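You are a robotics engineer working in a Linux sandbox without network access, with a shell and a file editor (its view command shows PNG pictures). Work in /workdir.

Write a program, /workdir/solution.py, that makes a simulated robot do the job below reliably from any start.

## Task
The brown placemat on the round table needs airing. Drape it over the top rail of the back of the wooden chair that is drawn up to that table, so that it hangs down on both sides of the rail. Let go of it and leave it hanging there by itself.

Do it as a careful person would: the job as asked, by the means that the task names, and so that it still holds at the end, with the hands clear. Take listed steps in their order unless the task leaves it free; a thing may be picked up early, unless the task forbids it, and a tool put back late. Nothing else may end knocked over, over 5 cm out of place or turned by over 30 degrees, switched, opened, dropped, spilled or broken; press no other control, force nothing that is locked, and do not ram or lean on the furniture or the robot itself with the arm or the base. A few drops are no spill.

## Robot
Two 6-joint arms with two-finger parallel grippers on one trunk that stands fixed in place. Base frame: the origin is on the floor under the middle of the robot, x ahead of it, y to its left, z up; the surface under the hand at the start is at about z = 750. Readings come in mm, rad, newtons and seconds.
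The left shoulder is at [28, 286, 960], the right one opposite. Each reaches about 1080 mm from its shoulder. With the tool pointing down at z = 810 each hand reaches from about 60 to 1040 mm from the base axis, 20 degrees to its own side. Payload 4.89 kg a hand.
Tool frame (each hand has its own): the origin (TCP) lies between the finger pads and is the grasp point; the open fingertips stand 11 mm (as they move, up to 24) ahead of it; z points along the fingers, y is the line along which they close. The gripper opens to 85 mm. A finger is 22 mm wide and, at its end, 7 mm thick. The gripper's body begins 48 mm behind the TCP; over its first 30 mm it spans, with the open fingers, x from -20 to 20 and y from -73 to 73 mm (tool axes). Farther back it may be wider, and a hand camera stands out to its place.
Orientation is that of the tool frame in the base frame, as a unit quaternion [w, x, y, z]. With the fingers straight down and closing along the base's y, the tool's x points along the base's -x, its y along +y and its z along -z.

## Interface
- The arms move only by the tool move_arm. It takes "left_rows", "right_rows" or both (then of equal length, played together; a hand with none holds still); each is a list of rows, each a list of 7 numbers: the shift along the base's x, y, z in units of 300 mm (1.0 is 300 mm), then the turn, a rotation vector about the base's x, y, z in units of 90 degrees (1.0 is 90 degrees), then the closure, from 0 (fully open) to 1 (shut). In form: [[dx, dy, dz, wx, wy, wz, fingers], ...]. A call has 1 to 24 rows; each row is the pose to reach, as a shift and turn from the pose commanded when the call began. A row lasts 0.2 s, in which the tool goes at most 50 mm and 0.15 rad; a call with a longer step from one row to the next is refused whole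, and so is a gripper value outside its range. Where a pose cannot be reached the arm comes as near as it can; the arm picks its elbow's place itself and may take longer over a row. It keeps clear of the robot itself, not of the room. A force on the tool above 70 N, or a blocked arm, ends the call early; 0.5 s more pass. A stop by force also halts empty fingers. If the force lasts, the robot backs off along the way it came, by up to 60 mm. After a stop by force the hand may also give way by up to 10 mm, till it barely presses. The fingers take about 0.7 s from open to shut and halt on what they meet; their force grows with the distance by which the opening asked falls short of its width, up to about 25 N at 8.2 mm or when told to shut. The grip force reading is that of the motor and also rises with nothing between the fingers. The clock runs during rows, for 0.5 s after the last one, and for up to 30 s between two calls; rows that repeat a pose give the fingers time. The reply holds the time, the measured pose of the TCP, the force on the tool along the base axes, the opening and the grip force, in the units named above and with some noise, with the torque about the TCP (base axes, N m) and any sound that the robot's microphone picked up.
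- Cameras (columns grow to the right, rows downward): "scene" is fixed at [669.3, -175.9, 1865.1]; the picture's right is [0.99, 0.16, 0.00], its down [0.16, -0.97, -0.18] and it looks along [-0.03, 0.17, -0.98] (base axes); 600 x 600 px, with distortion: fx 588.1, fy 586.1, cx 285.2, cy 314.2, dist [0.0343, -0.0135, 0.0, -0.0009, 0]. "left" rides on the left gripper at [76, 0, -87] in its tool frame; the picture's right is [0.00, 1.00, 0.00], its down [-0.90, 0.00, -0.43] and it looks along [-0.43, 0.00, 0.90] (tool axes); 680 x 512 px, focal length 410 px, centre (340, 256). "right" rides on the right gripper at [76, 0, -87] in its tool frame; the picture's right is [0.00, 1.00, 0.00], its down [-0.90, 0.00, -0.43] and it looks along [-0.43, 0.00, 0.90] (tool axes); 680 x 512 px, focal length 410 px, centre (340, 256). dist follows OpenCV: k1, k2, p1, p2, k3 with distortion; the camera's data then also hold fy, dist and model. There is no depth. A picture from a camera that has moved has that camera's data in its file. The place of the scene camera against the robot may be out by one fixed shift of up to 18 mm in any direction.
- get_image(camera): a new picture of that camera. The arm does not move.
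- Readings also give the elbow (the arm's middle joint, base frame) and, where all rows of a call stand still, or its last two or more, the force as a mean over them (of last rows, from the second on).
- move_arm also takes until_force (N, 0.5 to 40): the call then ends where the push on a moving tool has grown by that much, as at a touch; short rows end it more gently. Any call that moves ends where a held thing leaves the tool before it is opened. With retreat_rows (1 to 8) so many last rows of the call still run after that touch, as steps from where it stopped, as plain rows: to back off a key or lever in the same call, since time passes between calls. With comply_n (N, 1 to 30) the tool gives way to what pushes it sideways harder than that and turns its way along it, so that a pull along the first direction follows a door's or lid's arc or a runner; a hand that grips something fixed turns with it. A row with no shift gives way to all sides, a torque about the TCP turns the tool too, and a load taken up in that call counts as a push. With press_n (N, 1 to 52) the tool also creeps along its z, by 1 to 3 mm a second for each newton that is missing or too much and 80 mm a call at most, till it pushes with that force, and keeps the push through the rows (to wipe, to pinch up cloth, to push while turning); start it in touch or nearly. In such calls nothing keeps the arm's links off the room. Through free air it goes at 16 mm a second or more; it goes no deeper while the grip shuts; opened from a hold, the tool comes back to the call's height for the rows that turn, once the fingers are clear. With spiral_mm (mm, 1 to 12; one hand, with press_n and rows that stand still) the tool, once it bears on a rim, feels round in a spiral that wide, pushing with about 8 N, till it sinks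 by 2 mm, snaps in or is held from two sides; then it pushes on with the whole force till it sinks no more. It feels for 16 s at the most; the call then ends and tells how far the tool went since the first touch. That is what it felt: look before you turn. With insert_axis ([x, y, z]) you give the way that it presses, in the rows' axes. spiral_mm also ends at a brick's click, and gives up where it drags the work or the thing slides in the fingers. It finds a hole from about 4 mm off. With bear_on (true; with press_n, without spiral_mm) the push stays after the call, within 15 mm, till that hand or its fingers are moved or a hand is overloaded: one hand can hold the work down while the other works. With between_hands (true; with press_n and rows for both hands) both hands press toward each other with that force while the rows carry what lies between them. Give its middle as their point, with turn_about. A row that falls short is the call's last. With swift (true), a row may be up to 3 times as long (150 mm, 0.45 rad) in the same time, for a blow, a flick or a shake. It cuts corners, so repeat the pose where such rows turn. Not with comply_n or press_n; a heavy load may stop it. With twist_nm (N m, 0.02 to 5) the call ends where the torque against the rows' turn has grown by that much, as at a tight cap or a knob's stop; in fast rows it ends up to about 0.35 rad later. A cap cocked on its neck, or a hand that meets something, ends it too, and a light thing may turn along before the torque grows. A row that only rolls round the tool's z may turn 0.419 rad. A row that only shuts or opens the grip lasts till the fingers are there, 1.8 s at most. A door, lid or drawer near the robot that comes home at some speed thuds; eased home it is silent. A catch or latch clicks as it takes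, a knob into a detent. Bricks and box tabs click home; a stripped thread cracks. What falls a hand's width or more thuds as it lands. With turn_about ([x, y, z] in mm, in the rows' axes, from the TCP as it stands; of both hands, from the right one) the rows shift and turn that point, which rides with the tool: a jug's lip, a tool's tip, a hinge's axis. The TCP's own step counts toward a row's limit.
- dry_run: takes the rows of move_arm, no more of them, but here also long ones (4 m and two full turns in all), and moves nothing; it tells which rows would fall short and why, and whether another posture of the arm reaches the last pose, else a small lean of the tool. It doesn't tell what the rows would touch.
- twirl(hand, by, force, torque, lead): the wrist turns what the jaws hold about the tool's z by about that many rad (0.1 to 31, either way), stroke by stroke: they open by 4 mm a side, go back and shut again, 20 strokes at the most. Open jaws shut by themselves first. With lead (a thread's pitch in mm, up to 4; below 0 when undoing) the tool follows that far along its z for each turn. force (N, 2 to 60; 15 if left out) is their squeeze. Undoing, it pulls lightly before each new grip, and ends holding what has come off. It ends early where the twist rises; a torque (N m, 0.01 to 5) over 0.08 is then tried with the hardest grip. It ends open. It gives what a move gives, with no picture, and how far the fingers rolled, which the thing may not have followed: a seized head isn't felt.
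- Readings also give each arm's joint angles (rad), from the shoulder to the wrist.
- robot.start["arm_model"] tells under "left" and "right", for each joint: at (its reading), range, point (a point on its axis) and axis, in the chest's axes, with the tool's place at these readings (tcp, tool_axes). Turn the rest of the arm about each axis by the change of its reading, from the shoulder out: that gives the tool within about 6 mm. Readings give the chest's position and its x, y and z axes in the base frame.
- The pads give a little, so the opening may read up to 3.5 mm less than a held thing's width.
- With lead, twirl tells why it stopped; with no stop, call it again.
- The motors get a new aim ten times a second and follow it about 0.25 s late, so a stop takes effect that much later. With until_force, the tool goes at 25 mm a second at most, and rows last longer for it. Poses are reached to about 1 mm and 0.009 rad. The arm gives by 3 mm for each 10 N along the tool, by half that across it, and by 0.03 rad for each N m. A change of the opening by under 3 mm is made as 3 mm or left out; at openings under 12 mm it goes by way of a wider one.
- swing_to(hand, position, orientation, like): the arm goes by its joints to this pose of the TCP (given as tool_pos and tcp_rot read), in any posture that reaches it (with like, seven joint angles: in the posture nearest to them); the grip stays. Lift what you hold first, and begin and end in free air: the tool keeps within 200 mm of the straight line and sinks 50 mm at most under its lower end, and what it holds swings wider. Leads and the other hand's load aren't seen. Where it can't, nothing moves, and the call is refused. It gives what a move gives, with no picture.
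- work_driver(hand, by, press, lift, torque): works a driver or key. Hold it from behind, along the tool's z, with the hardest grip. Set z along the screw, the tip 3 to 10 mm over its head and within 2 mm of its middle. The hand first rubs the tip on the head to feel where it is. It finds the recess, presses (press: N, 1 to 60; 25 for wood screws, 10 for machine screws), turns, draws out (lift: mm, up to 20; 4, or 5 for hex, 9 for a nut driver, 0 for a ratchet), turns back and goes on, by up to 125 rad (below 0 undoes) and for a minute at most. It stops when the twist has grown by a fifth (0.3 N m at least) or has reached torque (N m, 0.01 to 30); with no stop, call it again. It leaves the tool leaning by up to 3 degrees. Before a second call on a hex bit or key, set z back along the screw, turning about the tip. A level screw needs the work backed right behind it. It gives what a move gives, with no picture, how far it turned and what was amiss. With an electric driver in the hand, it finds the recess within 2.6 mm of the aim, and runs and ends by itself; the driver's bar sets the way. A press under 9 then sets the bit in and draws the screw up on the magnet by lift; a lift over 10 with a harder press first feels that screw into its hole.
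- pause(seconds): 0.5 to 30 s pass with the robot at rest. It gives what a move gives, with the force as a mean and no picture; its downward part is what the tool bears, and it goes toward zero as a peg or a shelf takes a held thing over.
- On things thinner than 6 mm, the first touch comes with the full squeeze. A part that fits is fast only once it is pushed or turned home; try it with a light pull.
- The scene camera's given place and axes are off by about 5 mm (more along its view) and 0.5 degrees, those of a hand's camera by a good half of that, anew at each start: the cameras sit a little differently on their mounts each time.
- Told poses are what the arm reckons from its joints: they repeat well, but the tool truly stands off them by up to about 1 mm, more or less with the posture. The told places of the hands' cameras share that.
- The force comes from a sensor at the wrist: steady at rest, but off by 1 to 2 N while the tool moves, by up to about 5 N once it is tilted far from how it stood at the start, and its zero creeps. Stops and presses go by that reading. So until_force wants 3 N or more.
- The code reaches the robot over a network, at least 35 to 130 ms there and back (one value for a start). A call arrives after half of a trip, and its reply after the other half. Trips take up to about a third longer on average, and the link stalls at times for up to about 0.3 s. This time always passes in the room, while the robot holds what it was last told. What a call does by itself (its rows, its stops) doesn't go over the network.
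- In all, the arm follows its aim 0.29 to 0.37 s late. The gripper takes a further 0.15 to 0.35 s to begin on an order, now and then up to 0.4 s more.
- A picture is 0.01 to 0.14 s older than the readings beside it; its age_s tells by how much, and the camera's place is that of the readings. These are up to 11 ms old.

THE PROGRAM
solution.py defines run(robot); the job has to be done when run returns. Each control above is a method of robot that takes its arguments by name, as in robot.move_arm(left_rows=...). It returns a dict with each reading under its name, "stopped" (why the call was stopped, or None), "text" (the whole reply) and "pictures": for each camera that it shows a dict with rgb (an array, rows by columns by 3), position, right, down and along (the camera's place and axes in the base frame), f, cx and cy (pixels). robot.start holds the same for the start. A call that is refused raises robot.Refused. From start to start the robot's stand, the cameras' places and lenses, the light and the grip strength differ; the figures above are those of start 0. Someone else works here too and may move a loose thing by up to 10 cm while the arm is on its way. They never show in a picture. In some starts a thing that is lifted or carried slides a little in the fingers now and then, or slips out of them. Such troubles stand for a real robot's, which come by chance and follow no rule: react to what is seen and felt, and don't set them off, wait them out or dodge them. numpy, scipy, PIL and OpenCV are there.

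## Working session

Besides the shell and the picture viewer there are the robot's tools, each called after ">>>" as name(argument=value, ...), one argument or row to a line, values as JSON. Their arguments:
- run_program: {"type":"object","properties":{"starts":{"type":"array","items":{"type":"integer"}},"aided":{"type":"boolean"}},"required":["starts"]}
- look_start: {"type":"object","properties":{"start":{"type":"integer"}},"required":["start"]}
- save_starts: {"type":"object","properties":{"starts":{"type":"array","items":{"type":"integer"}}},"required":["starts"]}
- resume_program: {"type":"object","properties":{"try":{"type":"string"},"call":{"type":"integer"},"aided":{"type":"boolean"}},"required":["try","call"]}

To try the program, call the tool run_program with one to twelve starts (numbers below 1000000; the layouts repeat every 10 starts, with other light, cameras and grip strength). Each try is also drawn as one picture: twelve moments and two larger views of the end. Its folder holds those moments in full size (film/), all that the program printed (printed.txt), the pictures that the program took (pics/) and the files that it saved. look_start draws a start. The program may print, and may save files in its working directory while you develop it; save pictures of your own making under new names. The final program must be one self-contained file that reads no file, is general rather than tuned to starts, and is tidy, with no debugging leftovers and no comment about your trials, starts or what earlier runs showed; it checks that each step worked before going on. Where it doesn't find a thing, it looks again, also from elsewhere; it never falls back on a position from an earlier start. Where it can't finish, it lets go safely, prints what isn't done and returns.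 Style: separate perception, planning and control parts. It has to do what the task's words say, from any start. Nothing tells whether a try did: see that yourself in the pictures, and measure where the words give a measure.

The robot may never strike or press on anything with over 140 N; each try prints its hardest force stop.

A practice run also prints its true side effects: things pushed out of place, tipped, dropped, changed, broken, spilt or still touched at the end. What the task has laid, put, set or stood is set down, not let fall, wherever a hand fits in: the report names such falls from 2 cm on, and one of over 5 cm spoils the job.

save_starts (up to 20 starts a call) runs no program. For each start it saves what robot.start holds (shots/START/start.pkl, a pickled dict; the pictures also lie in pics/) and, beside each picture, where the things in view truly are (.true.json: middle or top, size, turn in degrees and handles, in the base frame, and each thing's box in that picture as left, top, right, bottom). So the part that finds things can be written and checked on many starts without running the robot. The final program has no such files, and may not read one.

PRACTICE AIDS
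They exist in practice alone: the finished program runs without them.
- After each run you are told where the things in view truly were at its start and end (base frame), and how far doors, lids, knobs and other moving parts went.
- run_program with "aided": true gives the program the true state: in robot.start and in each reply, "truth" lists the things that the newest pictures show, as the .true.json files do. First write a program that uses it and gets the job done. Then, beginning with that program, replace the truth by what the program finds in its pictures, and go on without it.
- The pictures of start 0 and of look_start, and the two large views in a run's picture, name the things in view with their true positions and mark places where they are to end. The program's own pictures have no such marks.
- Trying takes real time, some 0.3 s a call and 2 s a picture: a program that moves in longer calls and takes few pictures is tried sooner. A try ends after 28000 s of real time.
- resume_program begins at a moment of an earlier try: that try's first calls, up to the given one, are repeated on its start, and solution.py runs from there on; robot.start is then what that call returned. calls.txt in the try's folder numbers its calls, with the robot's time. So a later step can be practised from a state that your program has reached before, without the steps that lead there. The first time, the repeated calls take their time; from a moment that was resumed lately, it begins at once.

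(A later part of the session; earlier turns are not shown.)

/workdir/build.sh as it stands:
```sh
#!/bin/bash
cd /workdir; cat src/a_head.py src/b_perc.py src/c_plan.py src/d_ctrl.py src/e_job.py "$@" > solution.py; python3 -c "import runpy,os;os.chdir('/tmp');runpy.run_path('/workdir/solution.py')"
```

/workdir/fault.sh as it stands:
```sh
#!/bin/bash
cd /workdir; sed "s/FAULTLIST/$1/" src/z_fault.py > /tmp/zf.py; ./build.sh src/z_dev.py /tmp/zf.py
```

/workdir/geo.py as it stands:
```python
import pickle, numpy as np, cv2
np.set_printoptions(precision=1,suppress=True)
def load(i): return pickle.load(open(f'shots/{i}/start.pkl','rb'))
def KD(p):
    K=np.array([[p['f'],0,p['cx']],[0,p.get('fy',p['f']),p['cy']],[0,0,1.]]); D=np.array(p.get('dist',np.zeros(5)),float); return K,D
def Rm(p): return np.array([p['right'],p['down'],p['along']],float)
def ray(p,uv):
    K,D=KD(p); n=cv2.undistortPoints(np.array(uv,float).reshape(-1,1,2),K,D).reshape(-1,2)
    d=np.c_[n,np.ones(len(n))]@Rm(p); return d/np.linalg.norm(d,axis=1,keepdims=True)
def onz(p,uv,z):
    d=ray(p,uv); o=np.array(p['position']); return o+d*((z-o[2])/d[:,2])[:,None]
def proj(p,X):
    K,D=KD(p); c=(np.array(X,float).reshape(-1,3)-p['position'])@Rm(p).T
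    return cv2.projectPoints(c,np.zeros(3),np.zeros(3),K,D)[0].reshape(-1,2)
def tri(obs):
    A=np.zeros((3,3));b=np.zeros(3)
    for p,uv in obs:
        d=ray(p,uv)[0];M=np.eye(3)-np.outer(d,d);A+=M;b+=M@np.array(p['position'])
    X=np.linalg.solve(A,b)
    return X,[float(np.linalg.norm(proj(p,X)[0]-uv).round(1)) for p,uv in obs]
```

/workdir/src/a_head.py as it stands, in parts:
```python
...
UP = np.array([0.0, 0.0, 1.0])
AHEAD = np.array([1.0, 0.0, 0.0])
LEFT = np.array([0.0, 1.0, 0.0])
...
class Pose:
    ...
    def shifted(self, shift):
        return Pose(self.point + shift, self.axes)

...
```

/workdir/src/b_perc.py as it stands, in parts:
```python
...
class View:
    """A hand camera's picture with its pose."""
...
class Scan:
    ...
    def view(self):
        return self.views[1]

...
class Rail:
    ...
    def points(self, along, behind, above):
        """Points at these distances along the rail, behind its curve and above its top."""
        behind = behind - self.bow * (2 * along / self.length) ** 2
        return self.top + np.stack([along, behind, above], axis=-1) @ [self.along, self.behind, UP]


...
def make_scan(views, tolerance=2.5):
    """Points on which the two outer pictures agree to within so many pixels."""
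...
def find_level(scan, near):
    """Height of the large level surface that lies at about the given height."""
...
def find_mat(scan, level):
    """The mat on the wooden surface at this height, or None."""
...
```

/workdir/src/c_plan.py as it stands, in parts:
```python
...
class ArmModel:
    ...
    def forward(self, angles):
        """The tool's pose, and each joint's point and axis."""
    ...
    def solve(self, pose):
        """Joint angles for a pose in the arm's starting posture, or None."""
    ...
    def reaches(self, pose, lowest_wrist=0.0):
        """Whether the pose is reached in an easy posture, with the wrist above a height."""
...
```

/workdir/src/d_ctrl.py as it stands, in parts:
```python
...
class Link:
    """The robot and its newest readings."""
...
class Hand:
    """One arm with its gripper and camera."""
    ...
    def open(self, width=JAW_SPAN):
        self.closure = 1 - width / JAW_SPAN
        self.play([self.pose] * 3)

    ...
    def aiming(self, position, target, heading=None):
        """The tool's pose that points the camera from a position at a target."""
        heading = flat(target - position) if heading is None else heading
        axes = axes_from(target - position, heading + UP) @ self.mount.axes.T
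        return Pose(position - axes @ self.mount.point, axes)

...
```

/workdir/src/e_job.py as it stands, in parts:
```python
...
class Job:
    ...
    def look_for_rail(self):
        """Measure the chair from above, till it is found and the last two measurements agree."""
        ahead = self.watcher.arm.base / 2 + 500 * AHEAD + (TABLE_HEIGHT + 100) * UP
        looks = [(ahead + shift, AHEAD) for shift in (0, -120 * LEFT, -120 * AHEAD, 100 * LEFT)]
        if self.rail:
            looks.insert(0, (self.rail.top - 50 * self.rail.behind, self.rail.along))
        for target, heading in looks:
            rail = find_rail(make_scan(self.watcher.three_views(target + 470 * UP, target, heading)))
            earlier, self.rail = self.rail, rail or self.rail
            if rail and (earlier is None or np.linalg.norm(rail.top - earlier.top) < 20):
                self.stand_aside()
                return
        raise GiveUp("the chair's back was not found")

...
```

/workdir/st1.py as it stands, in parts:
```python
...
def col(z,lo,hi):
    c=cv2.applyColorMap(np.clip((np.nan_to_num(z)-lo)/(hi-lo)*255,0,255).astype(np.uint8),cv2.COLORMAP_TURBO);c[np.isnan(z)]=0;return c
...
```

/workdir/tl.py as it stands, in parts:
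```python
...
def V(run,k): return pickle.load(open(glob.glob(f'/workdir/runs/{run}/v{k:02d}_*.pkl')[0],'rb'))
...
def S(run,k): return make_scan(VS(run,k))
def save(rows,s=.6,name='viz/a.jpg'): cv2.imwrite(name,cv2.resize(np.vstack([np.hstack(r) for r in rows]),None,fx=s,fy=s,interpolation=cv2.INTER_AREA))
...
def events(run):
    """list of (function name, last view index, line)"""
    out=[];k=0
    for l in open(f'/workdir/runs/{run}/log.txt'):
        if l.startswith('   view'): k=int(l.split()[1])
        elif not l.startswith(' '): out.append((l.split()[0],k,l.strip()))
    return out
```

View /workdir/viz/s.jpg

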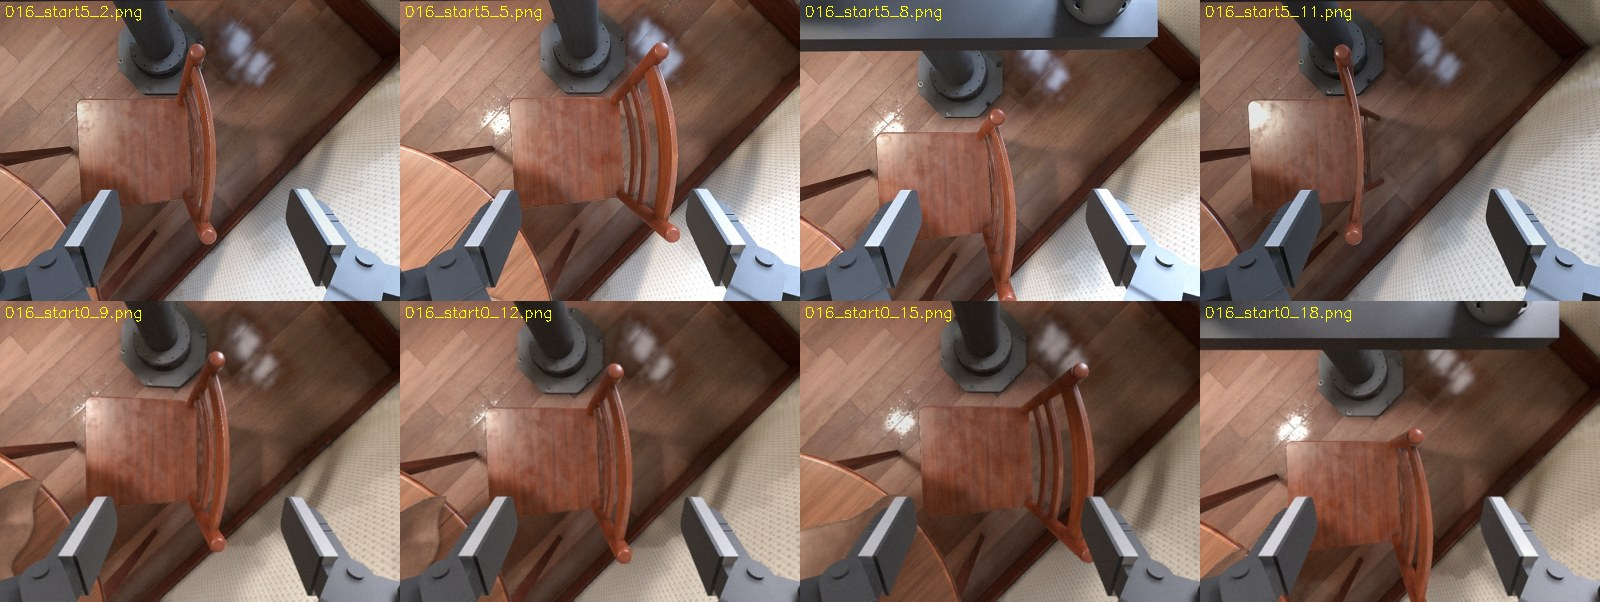

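```bash
cd /workdir && cat > t_w.py <<'EOF'
from tl import *
for run in ('016_start0','016_start1','016_start2'):
    sc=S(run,2); P=sc.points[(sc.view.tone>-.13)&(sc.points[...,2]>150)&(sc.points[...,2]<800)&(sc.points[...,0]+sc.points[...,1]>800)]
    for _ in range(4):
        c=np.median(P[:,:2],axis=0); n=np.linalg.eigh(np.cov(P[:,:2].T))[1][:,0]; n*=np.sign(n[0]); d=(P[:,:2]-c)@n; P=P[abs(d)<max(15,2*d.std())]
    print(run,'wall normal',n*100,'dist',c@n,len(P))
    st=pickle.load(open(f'shots/{int(run[-1])}/start.pkl','rb'))
    class R: start=st
    link=Link(R); h=Hand(link,'left')
    ahead = h.arm.base / 2 + 500 * AHEAD + 850*UP
    for sh in ((0,0),(50,0),(30,-55),(30,55),(-100,0),(0,-120),(0,110)):
        t=ahead+[*sh,0]; mid=h.aiming(t+470*UP,t,AHEAD); step=mid.axes@h.mount.axes[:,0]*.14*470
        res=[]
        for p in (mid.shifted(-step),mid,mid.shifted(step)):
            q=h.arm.solve(p); pts=np.vstack([h.arm.forward(q)[1],p.point]) if q is not None else p.point[None]
            res.append((bool(h.arm.reaches(p)),int(c@n-(pts[:,:2]@n).max())))
        print('  ',sh,res)
EOF
python3 t_w.py
```

```text
016_start0 wall normal [70.6 70.9] dist 945.9788345073723 11361
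   (0, 0) [(True, 314), (True, 282), (True, 251)]
   (50, 0) [(True, 281), (True, 248), (True, 216)]
   (30, -55) [(True, 322), (True, 289), (True, 256)]
   (30, 55) [(True, 267), (True, 235), (True, 205)]
   (-100, 0) [(True, 379), (True, 349), (True, 321)]
   (0, -120) [(True, 376), (True, 341), (True, 308)]
   (0, 110) [(True, 261), (True, 231), (True, 202)]
016_start1 wall normal [70.  71.4] dist 972.0952358341623 1945
   (0, 0) [(True, 342), (True, 309), (True, 278)]
   (50, 0) [(True, 309), (True, 276), (True, 243)]
   (30, -55) [(True, 351), (True, 316), (True, 284)]
   (30, 55) [(True, 294), (True, 262), (True, 231)]
   (-100, 0) [(True, 406), (True, 376), (True, 348)]
   (0, -120) [(True, 404), (True, 369), (True, 336)]
   (0, 110) [(True, 288), (True, 258), (True, 228)]
016_start2 wall normal [70.8 70.6] dist 901.1670081782879 9314
   (0, 0) [(True, 268), (True, 236), (True, 205)]
   (50, 0) [(True, 234), (True, 202), (True, 170)]
   (30, -55) [(True, 276), (True, 242), (True, 210)]
   (30, 55) [(True, 221), (True, 189), (True, 159)]
   (-100, 0) [(True, 333), (True, 303), (True, 276)]
   (0, -120) [(True, 329), (True, 295), (True, 262)]
   (0, 110) [(True, 215), (True, 186), (True, 156)]
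```

```bash
cd /workdir && python3 - <<'EOF'
def edit(name, pairs):
    p=f'src/{name}.py'; s=open(p).read()
    for a,b in pairs:
        assert s.count(a)==1,(name,a,s.count(a))
        s=s.replace(a,b)
    open(p,'w').write(s)
edit('e_job',[
("""        looks = [(ahead + shift, AHEAD) for shift in (0, -120 * LEFT, -120 * AHEAD, 100 * LEFT)]
""","""        shifts = ((0, 0), (50, 0), (30, -55), (-100, 0), (30, 55), (0, -120), (0, 110))
        looks = [(ahead + x * AHEAD + y * LEFT, AHEAD) for x, y in shifts]
""")])
EOF
./fault.sh '[("rail",[1,2,3],None),("rail",[1,2,3],None),("rail",[1,2,3],None),("rail",[2,3,4,5],None),("rail",[2,3,4,5],None),("rail",[2,3,4,5],None)]'; sed -n '/def look_for_rail/,/GiveUp/p' src/e_job.py
```

```text
    def look_for_rail(self):
        """Measure the chair from above, till it is found and the last two measurements agree."""
        ahead = self.watcher.arm.base / 2 + 500 * AHEAD + (TABLE_HEIGHT + 100) * UP
        shifts = ((0, 0), (50, 0), (30, -55), (-100, 0), (30, 55), (0, -120), (0, 110))
        looks = [(ahead + x * AHEAD + y * LEFT, AHEAD) for x, y in shifts]
        if self.rail:
            looks.insert(0, (self.rail.top - 50 * self.rail.behind, self.rail.along))
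        for target, heading in looks:
            rail = find_rail(make_scan(self.watcher.three_views(target + 470 * UP, target, heading)))
            earlier, self.rail = self.rail, rail or self.rail
            if rail and (earlier is None or np.linalg.norm(rail.top - earlier.top) < 20):
                self.stand_aside()
                return
        raise GiveUp("the chair's back was not found")
```

>>> run_program(
  starts=[0,1,2,3,4,5],
  aided=true,
)

```text
start 0: the program ran to its end; ended at 94 s after 58 calls; force stops 0; side effects: none; picture: runs/017_start0/film.png
truly, at the start (base frame, mm): placemat middle [1011.0, -373.0, 752.0], its own corners [[788.0, -558.0, 753.0], [1091.0, -645.0, 755.0], [1222.0, -201.0, 756.0], [919.0, -114.0, 752.0]], 100% lying open
truly, at the end (base frame, mm): placemat middle [546.0, 250.0, 747.0], its own corners [[411.0, 166.0, 604.0], [700.0, 214.0, 612.0], [686.0, 290.0, 660.0], [388.0, 277.0, 663.0]], 22% lying open
fault ('rail', [1, 2, 3], None)
The placemat hangs over the chair's top rail.

start 1: the program ran to its end; ended at 98 s after 58 calls; force stops 0; side effects: none; picture: runs/017_start1/film.png
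truly, at the start (base frame, mm): placemat middle [1011.0, -445.0, 752.0], its own corners [[787.0, -629.0, 753.0], [1091.0, -716.0, 755.0], [1221.0, -272.0, 756.0], [919.0, -185.0, 752.0]], 100% lying open
truly, at the end (base frame, mm): placemat middle [549.0, 182.0, 747.0], its own corners [[401.0, 112.0, 607.0], [705.0, 139.0, 615.0], [690.0, 197.0, 658.0], [397.0, 218.0, 660.0]], 20% lying open
fault ('rail', [1, 2, 3], None)
The placemat hangs over the chair's top rail.

start 2: the program ran to its end; ended at 91 s after 58 calls; force stops 0; side effects: none; picture: runs/017_start2/film.png
truly, at the start (base frame, mm): placemat middle [975.0, -409.0, 752.0], its own corners [[752.0, -594.0, 753.0], [1055.0, -680.0, 755.0], [1186.0, -237.0, 756.0], [883.0, -150.0, 752.0]], 100% lying open
truly, at the end (base frame, mm): placemat middle [516.0, 219.0, 748.0], its own corners [[366.0, 150.0, 621.0], [671.0, 173.0, 630.0], [661.0, 249.0, 647.0], [361.0, 253.0, 645.0]], 19% lying open
fault ('rail', [1, 2, 3], None)
The placemat hangs over the chair's top rail.

start 3: the program ran to its end; ended at 95 s after 64 calls; force stops 0; side effects: none; picture: runs/017_start3/film.png
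truly, at the start (base frame, mm): placemat middle [1011.0, -373.0, 752.0], its own corners [[788.0, -558.0, 753.0], [1091.0, -645.0, 755.0], [1222.0, -201.0, 756.0], [919.0, -114.0, 752.0]], 100% lying open
truly, at the end (base frame, mm): placemat middle [552.0, 253.0, 748.0], its own corners [[411.0, 190.0, 601.0], [715.0, 200.0, 627.0], [691.0, 268.0, 657.0], [394.0, 277.0, 660.0]], 20% lying open
fault ('rail', [2, 3, 4, 5], None)
The placemat hangs over the chair's top rail.

start 4: the program ran to its end; ended at 101 s after 64 calls; force stops 0; side effects: none; picture: runs/017_start4/film.png
truly, at the start (base frame, mm): placemat middle [1011.0, -445.0, 752.0], its own corners [[787.0, -629.0, 753.0], [1091.0, -716.0, 755.0], [1221.0, -272.0, 756.0], [919.0, -185.0, 752.0]], 100% lying open
truly, at the end (base frame, mm): placemat middle [548.0, 185.0, 749.0], its own corners [[391.0, 111.0, 632.0], [695.0, 142.0, 627.0], [699.0, 228.0, 648.0], [397.0, 216.0, 639.0]], 19% lying open
fault ('rail', [2, 3, 4, 5], None)
The placemat hangs over the chair's top rail.

start 5: the program ran to its end; ended at 101 s after 64 calls; force stops 0; side effects: none; picture: runs/017_start5/film.png
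truly, at the start (base frame, mm): placemat middle [975.0, -409.0, 752.0], its own corners [[752.0, -594.0, 753.0], [1055.0, -680.0, 755.0], [1186.0, -237.0, 756.0], [883.0, -150.0, 752.0]], 100% lying open
truly, at the end (base frame, mm): placemat middle [513.0, 217.0, 747.0], its own corners [[366.0, 148.0, 607.0], [672.0, 172.0, 621.0], [654.0, 258.0, 657.0], [357.0, 244.0, 656.0]], 19% lying open
fault ('rail', [2, 3, 4, 5], None)
The placemat hangs over the chair's top rail.
```

```bash
cd /workdir && python3 - <<EOF
from tl import *
for s in range(6):
    print('==',s)
    for f,k,l in events(f'017_start{s}'):
        if f=='find_rail': print(k-1,V(f'017_start{s}',k-1)['position'],l[:80])
EOF
```

```text
== 0
2 [ 529.3  210.  1319.6] find_rail [547.2 265.5 848.2] behind [-5.3 99.9  0. ] len 358 bow 32 post 873 se
5 [ 580.3  210.2 1320.2] find_rail [549.  264.5 848.7] behind [-5.4 99.9  0. ] len 365 bow 30 post 875 se
8 [ 560.3  155.2 1320.7] find_rail [546.8 262.3 847.5] behind [-3.4 99.9 -0. ] len 361 bow 32 post 876 se
11 [ 429.9  209.5 1320.4] find_rail [542.8 263.7 848.7] behind [-4.8 99.9  0. ] len 352 bow 28 post 879 se
18 [ 545.9  214.4 1318.5] find_rail [548.  264.7 846.3] behind [-4.9 99.9  0. ] len 366 bow 30 post 876 se
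== 1
2 [ 530.4  209.7 1319.9] find_rail [547.8 196.4 843.7] behind [-6.3 99.8  0. ] len 367 bow 33 post 874 se
5 [ 580.3  209.1 1320. ] find_rail [546.  196.8 848.7] behind [-6.3 99.8  0. ] len 368 bow 36 post 875 se
8 [ 560.8  155.9 1320. ] find_rail [542.1 195.1 846.6] behind [-6.3 99.8  0. ] len 363 bow 34 post 872 se
11 [ 431.8  210.5 1320.2] find_rail [542.7 196.5 845.8] behind [-6.4 99.8  0. ] len 354 bow 30 post 868 se
18 [ 547.1  147.5 1315.9] find_rail [544.6 193.7 845. ] behind [-6.3 99.8  0. ] len 355 bow 27 post 875 se
== 2
2 [ 531.1  210.1 1320.5] find_rail [513.3 233.6 853.4] behind [-4.9 99.9 -0. ] len 368 bow 33 post 880 se
5 [ 580.4  209.7 1320.1] find_rail [515.4 233.2 852.4] behind [-4.8 99.9 -0. ] len 373 bow 35 post 877 se
8 [ 561.   154.8 1319.8] find_rail [514.2 232.1 848.6] behind [-5.  99.9 -0. ] len 365 bow 34 post 879 se
11 [ 430.1  210.5 1320.1] find_rail [513.2 232.9 851.5] behind [-4.2 99.9 -0. ] len 368 bow 34 post 880 se
18 [ 515.2  184.4 1321.8] find_rail [513.5 233.8 849.8] behind [-4.9 99.9  0. ] len 360 bow 33 post 879 se
== 3
2 [ 529.8  210.8 1319.8] find_rail [551.2 266.5 848.9] behind [-4.8 99.9  0. ] len 361 bow 30 post 877 se
9 [ 553.4  217.9 1318.1] find_rail [555.6 266.8 850.7] behind [-4.9 99.9  0. ] len 364 bow 28 post 879 se
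12 [ 529.6  210.1 1320.1] find_rail [552.8 266.5 848.4] behind [-4.9 99.9  0. ] len 363 bow 29 post 880 se
15 [ 579.7  209.9 1319.6] find_rail [553.5 267.5 848. ] behind [-4.7 99.9  0. ] len 365 bow 30 post 878 se
18 [ 560.2  154.7 1320.4] find_rail [555.9 265.2 847.6] behind [-3.4 99.9 -0. ] len 367 bow 30 post 874 se
21 [ 430.4  211.  1320.3] find_rail [554.3 265.3 851.7] behind [-3.4 99.9  0. ] len 362 bow 27 post 873 se
== 4
2 [ 530.7  210.  1320.3] find_rail [548.8 195.4 855.8] behind [-4.5 99.9  0. ] len 365 bow 30 post 883 se
9 [ 551.9  146.1 1325.2] find_rail [547.4 195.8 854.7] behind [-6.1 99.8  0. ] len 357 bow 30 post 887 se
12 [ 530.9  209.3 1319.7] find_rail [550.  196.4 855.9] behind [-4.6 99.9  0. ] len 365 bow 29 post 886 se
15 [ 580.6  210.5 1320.1] find_rail [550.2 196.3 856.5] behind [-4.3 99.9 -0. ] len 366 bow 30 post 883 se
18 [ 560.5  156.  1319.9] find_rail [548.6 196.  855.2] behind [-5.9 99.8  0. ] len 364 bow 30 post 882 se
21 [ 430.6  210.  1320.3] find_rail [541.6 196.4 858.1] behind [-5.8 99.8 -0. ] len 350 bow 30 post 882 se
== 5
2 [ 531.9  210.1 1320.1] find_rail [512.  232.  850.3] behind [-6.3 99.8 -0. ] len 364 bow 28 post 877 se
9 [ 515.5  181.6 1319.2] find_rail [515.5 232.4 847.5] behind [-5.5 99.9  0. ] len 363 bow 31 post 877 se
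12 [ 530.3  210.4 1319.1] find_rail [516.7 232.7 850.5] behind [-5.5 99.8  0. ] len 363 bow 30 post 879 se
15 [ 580.9  209.9 1319.6] find_rail [516.4 232.4 848.5] behind [-5.8 99.8 -0. ] len 374 bow 31 post 874 se
18 [ 561.4  155.7 1319.7] find_rail [513.2 232.2 849.6] behind [-7.1 99.7  0. ] len 363 bow 32 post 881 se
21 [ 429.9  209.9 1319.9] find_rail [512.8 231.6 848.8] behind [-5.5 99.8  0. ] len 366 bow 27 post 879 se
```

```bash
cd /workdir && ./build.sh && cp solution.py final_candidate.py && wc -l solution.py && md5sum solution.py && grep -c -E "note\(|pickle|FAULT|truth" solution.py; awk 'length>104' solution.py; tail -14 solution.py
```

```text
945 solution.py
d72aa9506f29d8f371d27d9f37448449  solution.py
0
                self.back_out()
                self.stand_aside()
        raise GiveUp("no attempt worked")


def run(robot):
    job = Job(robot)
    try:
        job.do()
        print("The placemat hangs over the chair's top rail.")
    except (GiveUp, robot.Refused) as reason:
        print(f"Not done: the placemat is not draped over the rail, since {reason}.")
        with suppress(robot.Refused):
            job.back_out()
```

>>> run_program(
  starts=[100,101,102,103,104,105,106,107,108,109,110,111],
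)

```text
start 100: the program ran to its end; ended at 76 s after 40 calls; force stops 0; side effects: none; picture: runs/018_start100/film.png
truly, at the start (base frame, mm): placemat middle [1011.0, -374.0, 752.0], its own corners [[787.0, -558.0, 753.0], [1091.0, -645.0, 755.0], [1221.0, -202.0, 756.0], [919.0, -114.0, 752.0]], 100% lying open
truly, at the end (base frame, mm): placemat middle [547.0, 254.0, 748.0], its own corners [[396.0, 183.0, 621.0], [703.0, 214.0, 628.0], [692.0, 280.0, 647.0], [394.0, 286.0, 645.0]], 19% lying open
The placemat hangs over the chair's top rail.

start 101: the program ran to its end; ended at 77 s after 40 calls; force stops 0; side effects: none; picture: runs/018_start101/film.png
truly, at the start (base frame, mm): placemat middle [1011.0, -444.0, 752.0], its own corners [[788.0, -629.0, 753.0], [1091.0, -715.0, 755.0], [1222.0, -272.0, 756.0], [919.0, -185.0, 752.0]], 100% lying open
truly, at the end (base frame, mm): placemat middle [548.0, 181.0, 748.0], its own corners [[412.0, 107.0, 617.0], [706.0, 150.0, 633.0], [687.0, 215.0, 643.0], [388.0, 212.0, 647.0]], 21% lying open
The placemat hangs over the chair's top rail.

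start 102: the program ran to its end; ended at 76 s after 40 calls; force stops 0; side effects: none; picture: runs/018_start102/film.png
truly, at the start (base frame, mm): placemat middle [976.0, -409.0, 752.0], its own corners [[752.0, -593.0, 753.0], [1056.0, -680.0, 755.0], [1186.0, -237.0, 756.0], [883.0, -149.0, 752.0]], 100% lying open
truly, at the end (base frame, mm): placemat middle [516.0, 220.0, 749.0], its own corners [[371.0, 153.0, 623.0], [676.0, 169.0, 641.0], [652.0, 266.0, 637.0], [356.0, 244.0, 644.0]], 19% lying open
The placemat hangs over the chair's top rail.

start 103: the program ran to its end; ended at 75 s after 40 calls; force stops 0; side effects: none; picture: runs/018_start103/film.png
truly, at the start (base frame, mm): placemat middle [1011.0, -374.0, 752.0], its own corners [[787.0, -558.0, 753.0], [1091.0, -645.0, 755.0], [1221.0, -202.0, 756.0], [919.0, -114.0, 752.0]], 100% lying open
truly, at the end (base frame, mm): placemat middle [551.0, 256.0, 749.0], its own corners [[419.0, 208.0, 610.0], [722.0, 200.0, 651.0], [679.0, 281.0, 634.0], [383.0, 280.0, 651.0]], 19% lying open
The placemat hangs over the chair's top rail.

start 104: the program ran to its end; ended at 79 s after 40 calls; force stops 0; side effects: none; picture: runs/018_start104/film.png
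truly, at the start (base frame, mm): placemat middle [1011.0, -445.0, 752.0], its own corners [[787.0, -629.0, 753.0], [1091.0, -716.0, 755.0], [1221.0, -272.0, 756.0], [919.0, -185.0, 752.0]], 100% lying open
truly, at the end (base frame, mm): placemat middle [553.0, 182.0, 749.0], its own corners [[414.0, 121.0, 614.0], [706.0, 147.0, 637.0], [698.0, 201.0, 647.0], [390.0, 207.0, 650.0]], 21% lying open
The placemat hangs over the chair's top rail.

start 105: the program ran to its end; ended at 79 s after 40 calls; force stops 0; side effects: none; picture: runs/018_start105/film.png
truly, at the start (base frame, mm): placemat middle [975.0, -409.0, 752.0], its own corners [[752.0, -594.0, 753.0], [1055.0, -680.0, 755.0], [1186.0, -237.0, 756.0], [883.0, -150.0, 752.0]], 100% lying open
truly, at the end (base frame, mm): placemat middle [517.0, 216.0, 749.0], its own corners [[378.0, 152.0, 609.0], [677.0, 166.0, 630.0], [654.0, 275.0, 651.0], [356.0, 239.0, 655.0]], 21% lying open
The placemat hangs over the chair's top rail.

start 106: the program ran to its end; ended at 84 s after 46 calls; force stops 0; side effects: none; picture: runs/018_start106/film.png
truly, at the start (base frame, mm): placemat middle [1011.0, -374.0, 752.0], its own corners [[787.0, -558.0, 753.0], [1091.0, -645.0, 755.0], [1221.0, -202.0, 756.0], [919.0, -114.0, 752.0]], 100% lying open
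truly, at the end (base frame, mm): placemat middle [545.0, 254.0, 748.0], its own corners [[391.0, 181.0, 624.0], [695.0, 213.0, 623.0], [694.0, 285.0, 650.0], [394.0, 280.0, 644.0]], 19% lying open
The placemat hangs over the chair's top rail.

start 107: the program ran to its end; ended at 76 s after 40 calls; force stops 0; side effects: none; picture: runs/018_start107/film.png
truly, at the start (base frame, mm): placemat middle [1011.0, -445.0, 752.0], its own corners [[787.0, -629.0, 753.0], [1091.0, -716.0, 755.0], [1221.0, -272.0, 756.0], [919.0, -185.0, 752.0]], 100% lying open
truly, at the end (base frame, mm): placemat middle [551.0, 184.0, 748.0], its own corners [[406.0, 115.0, 619.0], [711.0, 133.0, 637.0], [690.0, 222.0, 643.0], [393.0, 215.0, 645.0]], 19% lying open
The placemat hangs over the chair's top rail.

start 108: the program ran to its end; ended at 79 s after 40 calls; force stops 0; side effects: none; picture: runs/018_start108/film.png
truly, at the start (base frame, mm): placemat middle [975.0, -409.0, 752.0], its own corners [[752.0, -594.0, 753.0], [1055.0, -680.0, 755.0], [1186.0, -237.0, 756.0], [883.0, -150.0, 752.0]], 100% lying open
truly, at the end (base frame, mm): placemat middle [513.0, 219.0, 748.0], its own corners [[361.0, 147.0, 620.0], [665.0, 175.0, 622.0], [659.0, 233.0, 651.0], [359.0, 253.0, 652.0]], 19% lying open
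The placemat hangs over the chair's top rail.

start 109: the program ran to its end; ended at 75 s after 40 calls; force stops 0; side effects: none; picture: runs/018_start109/film.png
truly, at the start (base frame, mm): placemat middle [1011.0, -374.0, 752.0], its own corners [[787.0, -558.0, 753.0], [1091.0, -645.0, 755.0], [1221.0, -202.0, 756.0], [919.0, -114.0, 752.0]], 100% lying open
truly, at the end (base frame, mm): placemat middle [547.0, 254.0, 748.0], its own corners [[399.0, 183.0, 620.0], [705.0, 212.0, 631.0], [690.0, 288.0, 646.0], [393.0, 285.0, 644.0]], 19% lying open
The placemat hangs over the chair's top rail.

start 110: the program ran to its end; ended at 77 s after 40 calls; force stops 0; side effects: none; picture: runs/018_start110/film.png
truly, at the start (base frame, mm): placemat middle [1011.0, -374.0, 752.0], its own corners [[787.0, -558.0, 753.0], [1091.0, -645.0, 755.0], [1221.0, -202.0, 756.0], [919.0, -114.0, 752.0]], 100% lying open
truly, at the end (base frame, mm): placemat middle [553.0, 252.0, 749.0], its own corners [[411.0, 186.0, 619.0], [709.0, 206.0, 634.0], [697.0, 290.0, 647.0], [396.0, 283.0, 644.0]], 20% lying open
The placemat hangs over the chair's top rail.

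start 111: the program ran to its end; ended at 75 s after 40 calls; force stops 0; side effects: none; picture: runs/018_start111/film.png
truly, at the start (base frame, mm): placemat middle [1011.0, -444.0, 752.0], its own corners [[788.0, -629.0, 753.0], [1091.0, -715.0, 755.0], [1222.0, -272.0, 756.0], [919.0, -185.0, 752.0]], 100% lying open
truly, at the end (base frame, mm): placemat middle [542.0, 182.0, 748.0], its own corners [[386.0, 108.0, 618.0], [692.0, 142.0, 616.0], [689.0, 238.0, 660.0], [387.0, 189.0, 655.0]], 19% lying open
The placemat hangs over the chair's top rail.
```

>>> run_program(
  starts=[2312,5823,9034,14785,27316,41027,66548,81239,130470,255581,409862,777773],
)

```text
start 2312: the program ran to its end; ended at 76 s after 40 calls; force stops 0; side effects: none; picture: runs/019_start2312/film.png
truly, at the start (base frame, mm): placemat middle [975.0, -409.0, 752.0], its own corners [[752.0, -594.0, 753.0], [1055.0, -680.0, 755.0], [1186.0, -237.0, 756.0], [883.0, -150.0, 752.0]], 100% lying open
truly, at the end (base frame, mm): placemat middle [515.0, 220.0, 748.0], its own corners [[370.0, 152.0, 616.0], [675.0, 168.0, 633.0], [656.0, 233.0, 645.0], [358.0, 251.0, 651.0]], 20% lying open
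The placemat hangs over the chair's top rail.

start 5823: the program ran to its end; ended at 79 s after 40 calls; force stops 0; side effects: none; picture: runs/019_start5823/film.png
truly, at the start (base frame, mm): placemat middle [1011.0, -374.0, 752.0], its own corners [[787.0, -558.0, 753.0], [1091.0, -645.0, 755.0], [1221.0, -202.0, 756.0], [919.0, -114.0, 752.0]], 100% lying open
truly, at the end (base frame, mm): placemat middle [544.0, 252.0, 747.0], its own corners [[396.0, 181.0, 605.0], [702.0, 212.0, 613.0], [685.0, 289.0, 661.0], [390.0, 272.0, 663.0]], 19% lying open
The placemat hangs over the chair's top rail.

start 9034: the program ran to its end; ended at 78 s after 40 calls; force stops 0; side effects: none; picture: runs/019_start9034/film.png
truly, at the start (base frame, mm): placemat middle [1011.0, -445.0, 752.0], its own corners [[787.0, -629.0, 753.0], [1091.0, -716.0, 755.0], [1221.0, -272.0, 756.0], [919.0, -185.0, 752.0]], 100% lying open
truly, at the end (base frame, mm): placemat middle [551.0, 181.0, 749.0], its own corners [[410.0, 108.0, 618.0], [704.0, 142.0, 625.0], [699.0, 205.0, 650.0], [392.0, 207.0, 651.0]], 21% lying open
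The placemat hangs over the chair's top rail.

start 14785: the program ran to its end; ended at 76 s after 40 calls; force stops 0; side effects: none; picture: runs/019_start14785/film.png
truly, at the start (base frame, mm): placemat middle [976.0, -409.0, 752.0], its own corners [[752.0, -593.0, 753.0], [1056.0, -680.0, 755.0], [1186.0, -237.0, 756.0], [883.0, -149.0, 752.0]], 100% lying open
truly, at the end (base frame, mm): placemat middle [514.0, 220.0, 748.0], its own corners [[375.0, 156.0, 617.0], [679.0, 167.0, 644.0], [645.0, 269.0, 636.0], [353.0, 245.0, 646.0]], 20% lying open
The placemat hangs over the chair's top rail.

start 27316: the program ran to its end; ended at 82 s after 40 calls; force stops 0; side effects: none; picture: runs/019_start27316/film.png
truly, at the start (base frame, mm): placemat middle [1011.0, -374.0, 752.0], its own corners [[787.0, -558.0, 753.0], [1091.0, -645.0, 755.0], [1221.0, -202.0, 756.0], [919.0, -114.0, 752.0]], 100% lying open
truly, at the end (base frame, mm): placemat middle [553.0, 253.0, 748.0], its own corners [[411.0, 190.0, 601.0], [713.0, 200.0, 623.0], [696.0, 269.0, 659.0], [393.0, 280.0, 662.0]], 19% lying open
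The placemat hangs over the chair's top rail.

start 41027: the program ran to its end; ended at 76 s after 40 calls; force stops 0; side effects: none; picture: runs/019_start41027/film.png
truly, at the start (base frame, mm): placemat middle [1011.0, -444.0, 752.0], its own corners [[788.0, -629.0, 753.0], [1091.0, -715.0, 755.0], [1222.0, -272.0, 756.0], [919.0, -185.0, 752.0]], 100% lying open
truly, at the end (base frame, mm): placemat middle [549.0, 184.0, 748.0], its own corners [[401.0, 114.0, 620.0], [704.0, 141.0, 627.0], [695.0, 202.0, 648.0], [394.0, 215.0, 648.0]], 19% lying open
The placemat hangs over the chair's top rail.

start 66548: the program ran to its end; ended at 77 s after 40 calls; force stops 0; side effects: none; picture: runs/019_start66548/film.png
truly, at the start (base frame, mm): placemat middle [976.0, -409.0, 752.0], its own corners [[752.0, -593.0, 753.0], [1056.0, -680.0, 755.0], [1186.0, -237.0, 756.0], [883.0, -149.0, 752.0]], 100% lying open
truly, at the end (base frame, mm): placemat middle [514.0, 220.0, 748.0], its own corners [[368.0, 150.0, 620.0], [673.0, 171.0, 635.0], [653.0, 263.0, 643.0], [359.0, 252.0, 644.0]], 20% lying open
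The placemat hangs over the chair's top rail.

start 81239: the program ran to its end; ended at 76 s after 40 calls; force stops 0; side effects: none; picture: runs/019_start81239/film.png
truly, at the start (base frame, mm): placemat middle [1011.0, -374.0, 752.0], its own corners [[787.0, -558.0, 753.0], [1091.0, -645.0, 755.0], [1221.0, -202.0, 756.0], [919.0, -114.0, 752.0]], 100% lying open
truly, at the end (base frame, mm): placemat middle [548.0, 254.0, 748.0], its own corners [[394.0, 182.0, 618.0], [697.0, 209.0, 618.0], [698.0, 299.0, 658.0], [395.0, 282.0, 651.0]], 19% lying open
The placemat hangs over the chair's top rail.

start 130470: the program ran to its end; ended at 75 s after 40 calls; force stops 0; side effects: none; picture: runs/019_start130470/film.png
truly, at the start (base frame, mm): placemat middle [1011.0, -374.0, 752.0], its own corners [[787.0, -558.0, 753.0], [1091.0, -645.0, 755.0], [1221.0, -202.0, 756.0], [919.0, -114.0, 752.0]], 100% lying open
truly, at the end (base frame, mm): placemat middle [547.0, 255.0, 748.0], its own corners [[402.0, 185.0, 621.0], [705.0, 214.0, 634.0], [687.0, 305.0, 644.0], [389.0, 278.0, 645.0]], 19% lying open
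The placemat hangs over the chair's top rail.

start 255581: the program ran to its end; ended at 76 s after 40 calls; force stops 0; side effects: none; picture: runs/019_start255581/film.png
truly, at the start (base frame, mm): placemat middle [1011.0, -444.0, 752.0], its own corners [[788.0, -629.0, 753.0], [1091.0, -715.0, 755.0], [1222.0, -272.0, 756.0], [919.0, -185.0, 752.0]], 100% lying open
truly, at the end (base frame, mm): placemat middle [552.0, 184.0, 748.0], its own corners [[415.0, 135.0, 609.0], [719.0, 130.0, 643.0], [682.0, 207.0, 639.0], [386.0, 213.0, 654.0]], 19% lying open
The placemat hangs over the chair's top rail.

start 409862: the program ran to its end; ended at 75 s after 40 calls; force stops 0; side effects: none; picture: runs/019_start409862/film.png
truly, at the start (base frame, mm): placemat middle [975.0, -409.0, 752.0], its own corners [[752.0, -594.0, 753.0], [1055.0, -680.0, 755.0], [1186.0, -237.0, 756.0], [883.0, -150.0, 752.0]], 100% lying open
truly, at the end (base frame, mm): placemat middle [516.0, 217.0, 748.0], its own corners [[377.0, 147.0, 616.0], [673.0, 171.0, 632.0], [660.0, 241.0, 648.0], [358.0, 245.0, 647.0]], 20% lying open
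The placemat hangs over the chair's top rail.

start 777773: the program ran to its end; ended at 77 s after 40 calls; force stops 0; side effects: none; picture: runs/019_start777773/film.png
truly, at the start (base frame, mm): placemat middle [1011.0, -374.0, 752.0], its own corners [[787.0, -558.0, 753.0], [1091.0, -645.0, 755.0], [1221.0, -202.0, 756.0], [919.0, -114.0, 752.0]], 100% lying open
truly, at the end (base frame, mm): placemat middle [546.0, 254.0, 748.0], its own corners [[398.0, 183.0, 619.0], [704.0, 213.0, 629.0], [689.0, 294.0, 647.0], [389.0, 281.0, 648.0]], 19% lying open
The placemat hangs over the chair's top rail.
```

```bash
cd /workdir && python3 - <<'EOF'
import cv2,glob,numpy as np
runs=sorted(glob.glob('runs/018_*'))+sorted(glob.glob('runs/019_*'),key=lambda r:int(r.split('start')[1]))
for name,rs in (('e1',runs[:12]),('e2',runs[12:])):
    ims=[]
    for r in rs:
        im=cv2.imread(r+'/film.png')[600:]
        im=np.hstack([im[:,120:520],im[:,694:1226]]); im=cv2.resize(im,None,fx=.56,fy=.56,interpolation=cv2.INTER_AREA)
        cv2.putText(im,r.split('start')[1],(4,18),0,.6,(0,255,255),2); ims.append(im)
    cv2.imwrite(f'viz/{name}.jpg',np.vstack([np.hstack(ims[i:i+3]) for i in range(0,12,3)]),[cv2.IMWRITE_JPEG_QUALITY,88])
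EOF
cut -c1-110 runs/018_start106/calls.txt | head -34; ls runs/018_start106/pics | head -50; md5sum solution.py
```

```text
1 1.9 s move_arm
2 2.0 s get_image
3 3.5 s move_arm
4 3.6 s get_image
5 5.2 s move_arm
6 5.3 s get_image
7 8.8 s move_arm
8 11.5 s move_arm
9 11.6 s get_image
10 13.4 s move_arm
11 13.5 s get_image
12 15.2 s move_arm
13 15.3 s get_image
14 17.8 s move_arm
15 17.9 s get_image
16 19.6 s move_arm
17 19.7 s get_image
18 21.4 s move_arm
19 21.6 s get_image
20 26.2 s move_arm
21 30.5 s move_arm
22 32.6 s move_arm
23 32.7 s get_image
24 36.4 s move_arm
25 40.5 s move_arm
26 45.0 s move_arm
27 48.1 s move_arm
28 48.2 s get_image
29 49.8 s move_arm
30 49.9 s get_image
31 51.4 s move_arm
32 51.5 s get_image
33 55.3 s move_arm
34 55.4 s get_image
000_left.json
000_left.png
000_right.json
000_right.png
000_scene.json
000_scene.png
002_left.json
002_left.png
004_left.json
004_left.png
007_left.json
007_left.png
011_right.json
011_right.png
013_right.json
013_right.png
015_right.json
015_right.png
018_right.json
018_right.png
020_right.json
020_right.png
022_right.json
022_right.png
028_left.json
028_left.png
035_left.json
035_left.png
037_left.json
037_left.png
039_left.json
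039_left.png
042_left.json
042_left.png
044_left.json
044_left.png
057_right.json
057_right.png
058_left.json
058_left.png
d72aa9506f29d8f371d27d9f37448449  solution.py
```

View /workdir/viz/e1.jpg

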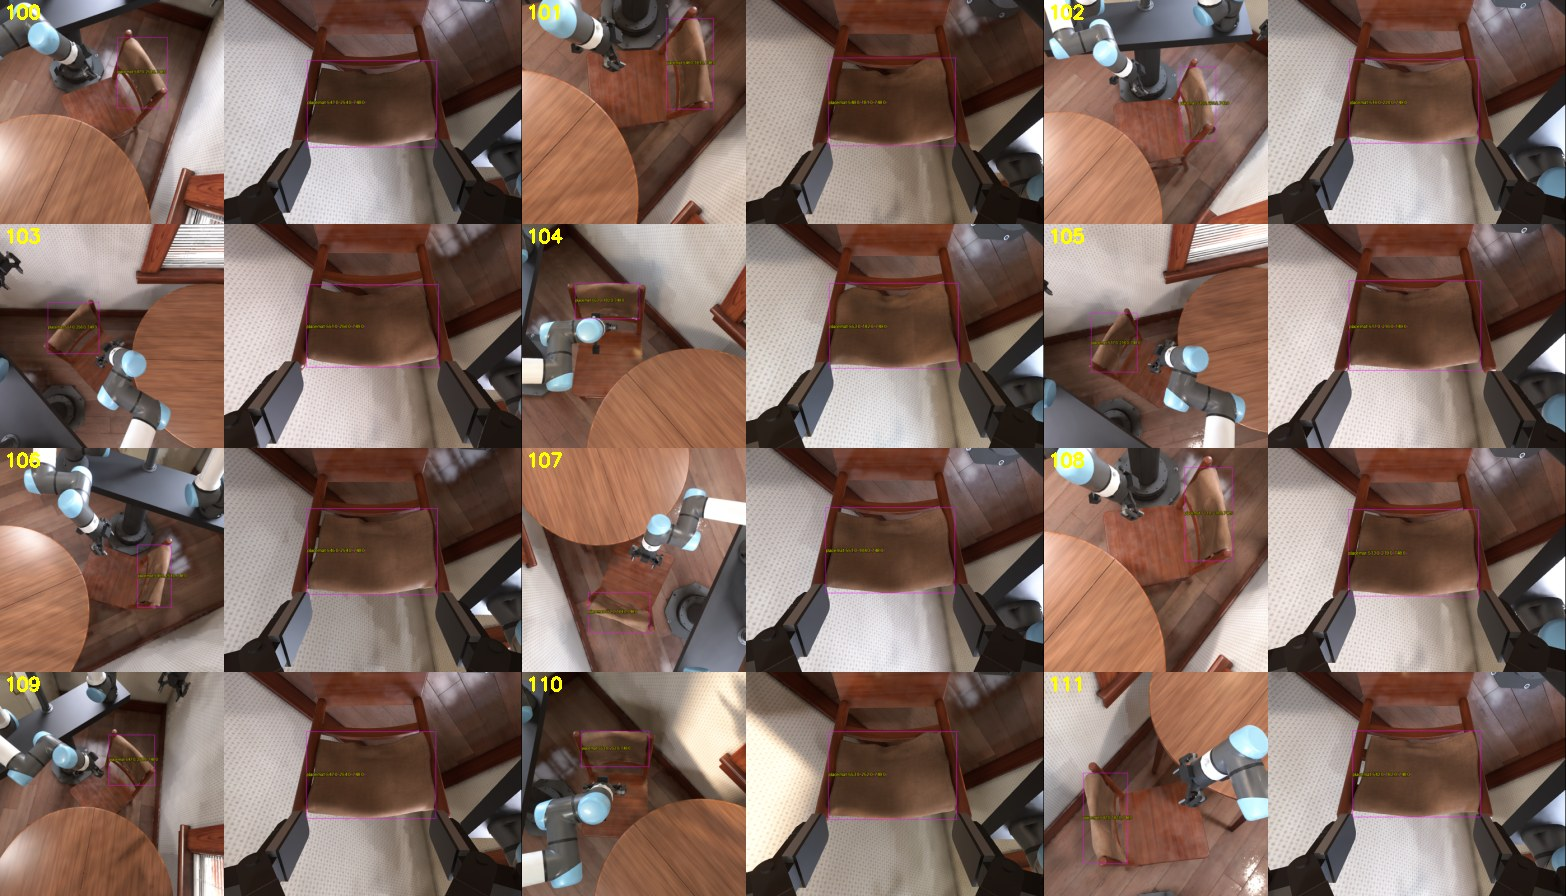

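View /workdir/viz/e2.jpg

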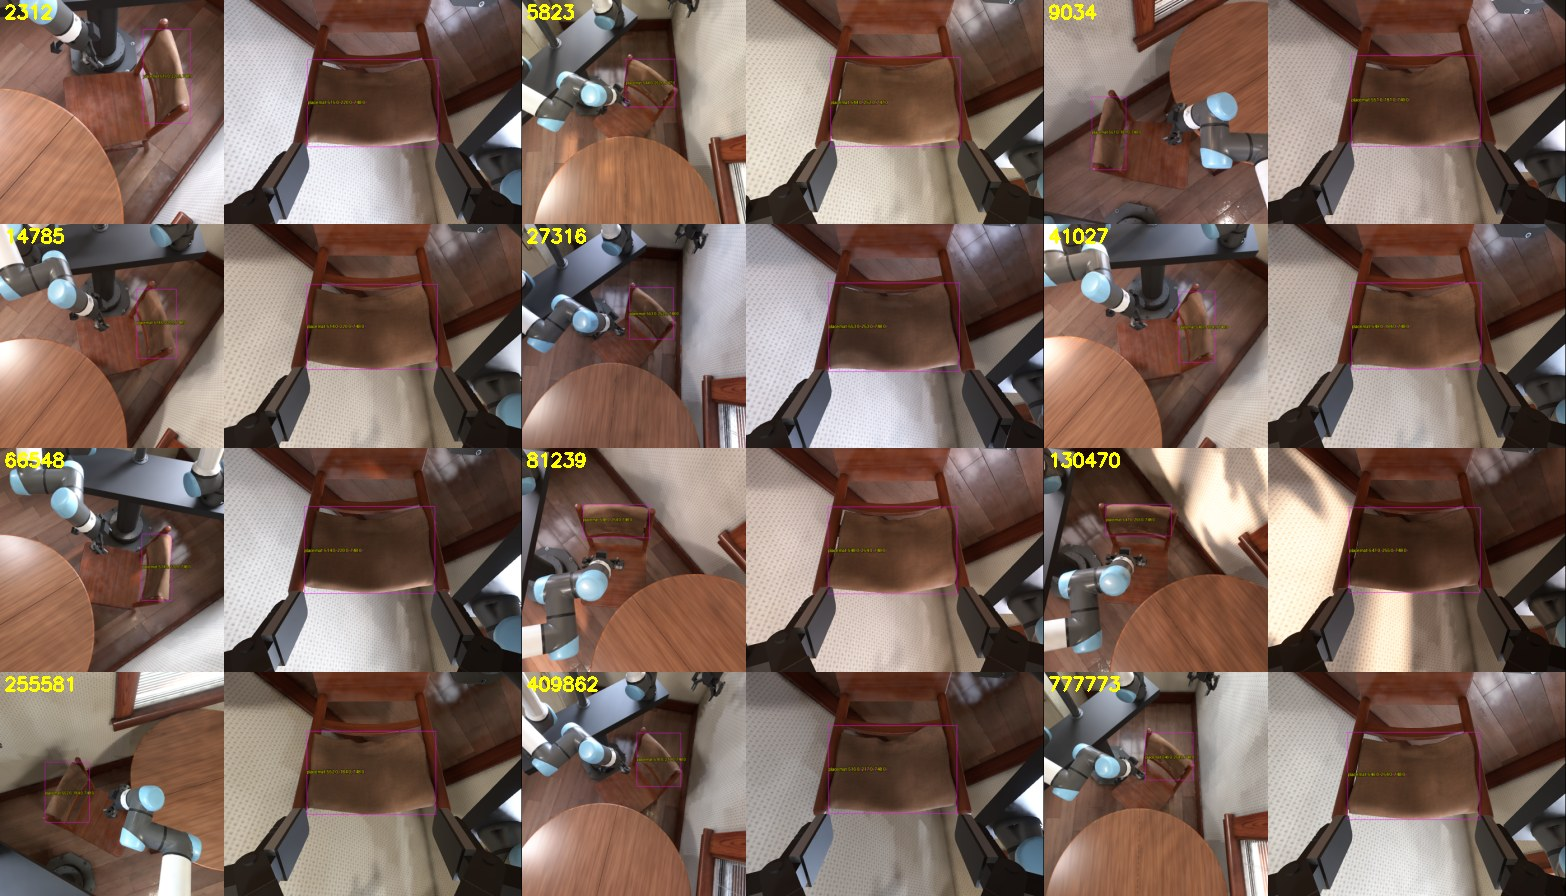

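```bash
cd /workdir && cat > t_p.py <<'EOF'
from tl import *
import json
def P(run,name):
    j=json.load(open(f'runs/{run}/pics/{name}.json')); j['rgb']=cv2.imread(f'runs/{run}/pics/{name}.png')[...,::-1]; return j
def show(run,names):
    ps=[P(run,n) for n in names]; sc=make_scan([View(p) for p in ps]); lv=find_level(sc,750); m=find_mat(sc,lv)
    im=ps[1]['rgb'][...,::-1].copy()
    if m:
        print(run,m.centre,round(m.length),round(m.width),'cut %.3f'%m.cut_off.mean(),m.spread)
        cv2.polylines(im,[proj(ps[1],m.outline).astype(np.int32)],True,(0,255,0),1)
        for q in proj(ps[1],m.outline[m.cut_off]).astype(int) if m.cut_off.any() else []: cv2.circle(im,tuple(map(int,q)),2,(0,0,255),-1)
    return [im,col(sc.view.tone,-.55,-.1),col(sc.points[...,2],lv-50,lv+50)]
if __name__=='__main__':
    save([show('018_start106',['011_right','013_right','015_right']),show('018_start106',['018_right','020_right','022_right'])],.75)
EOF
python3 t_p.py
```

```text
018_start106 [1013.7 -376.5  751.7] 462 322 cut 0.022 True
018_start106 [1018.6 -377.   747. ] 468 326 cut 0.000 True
```

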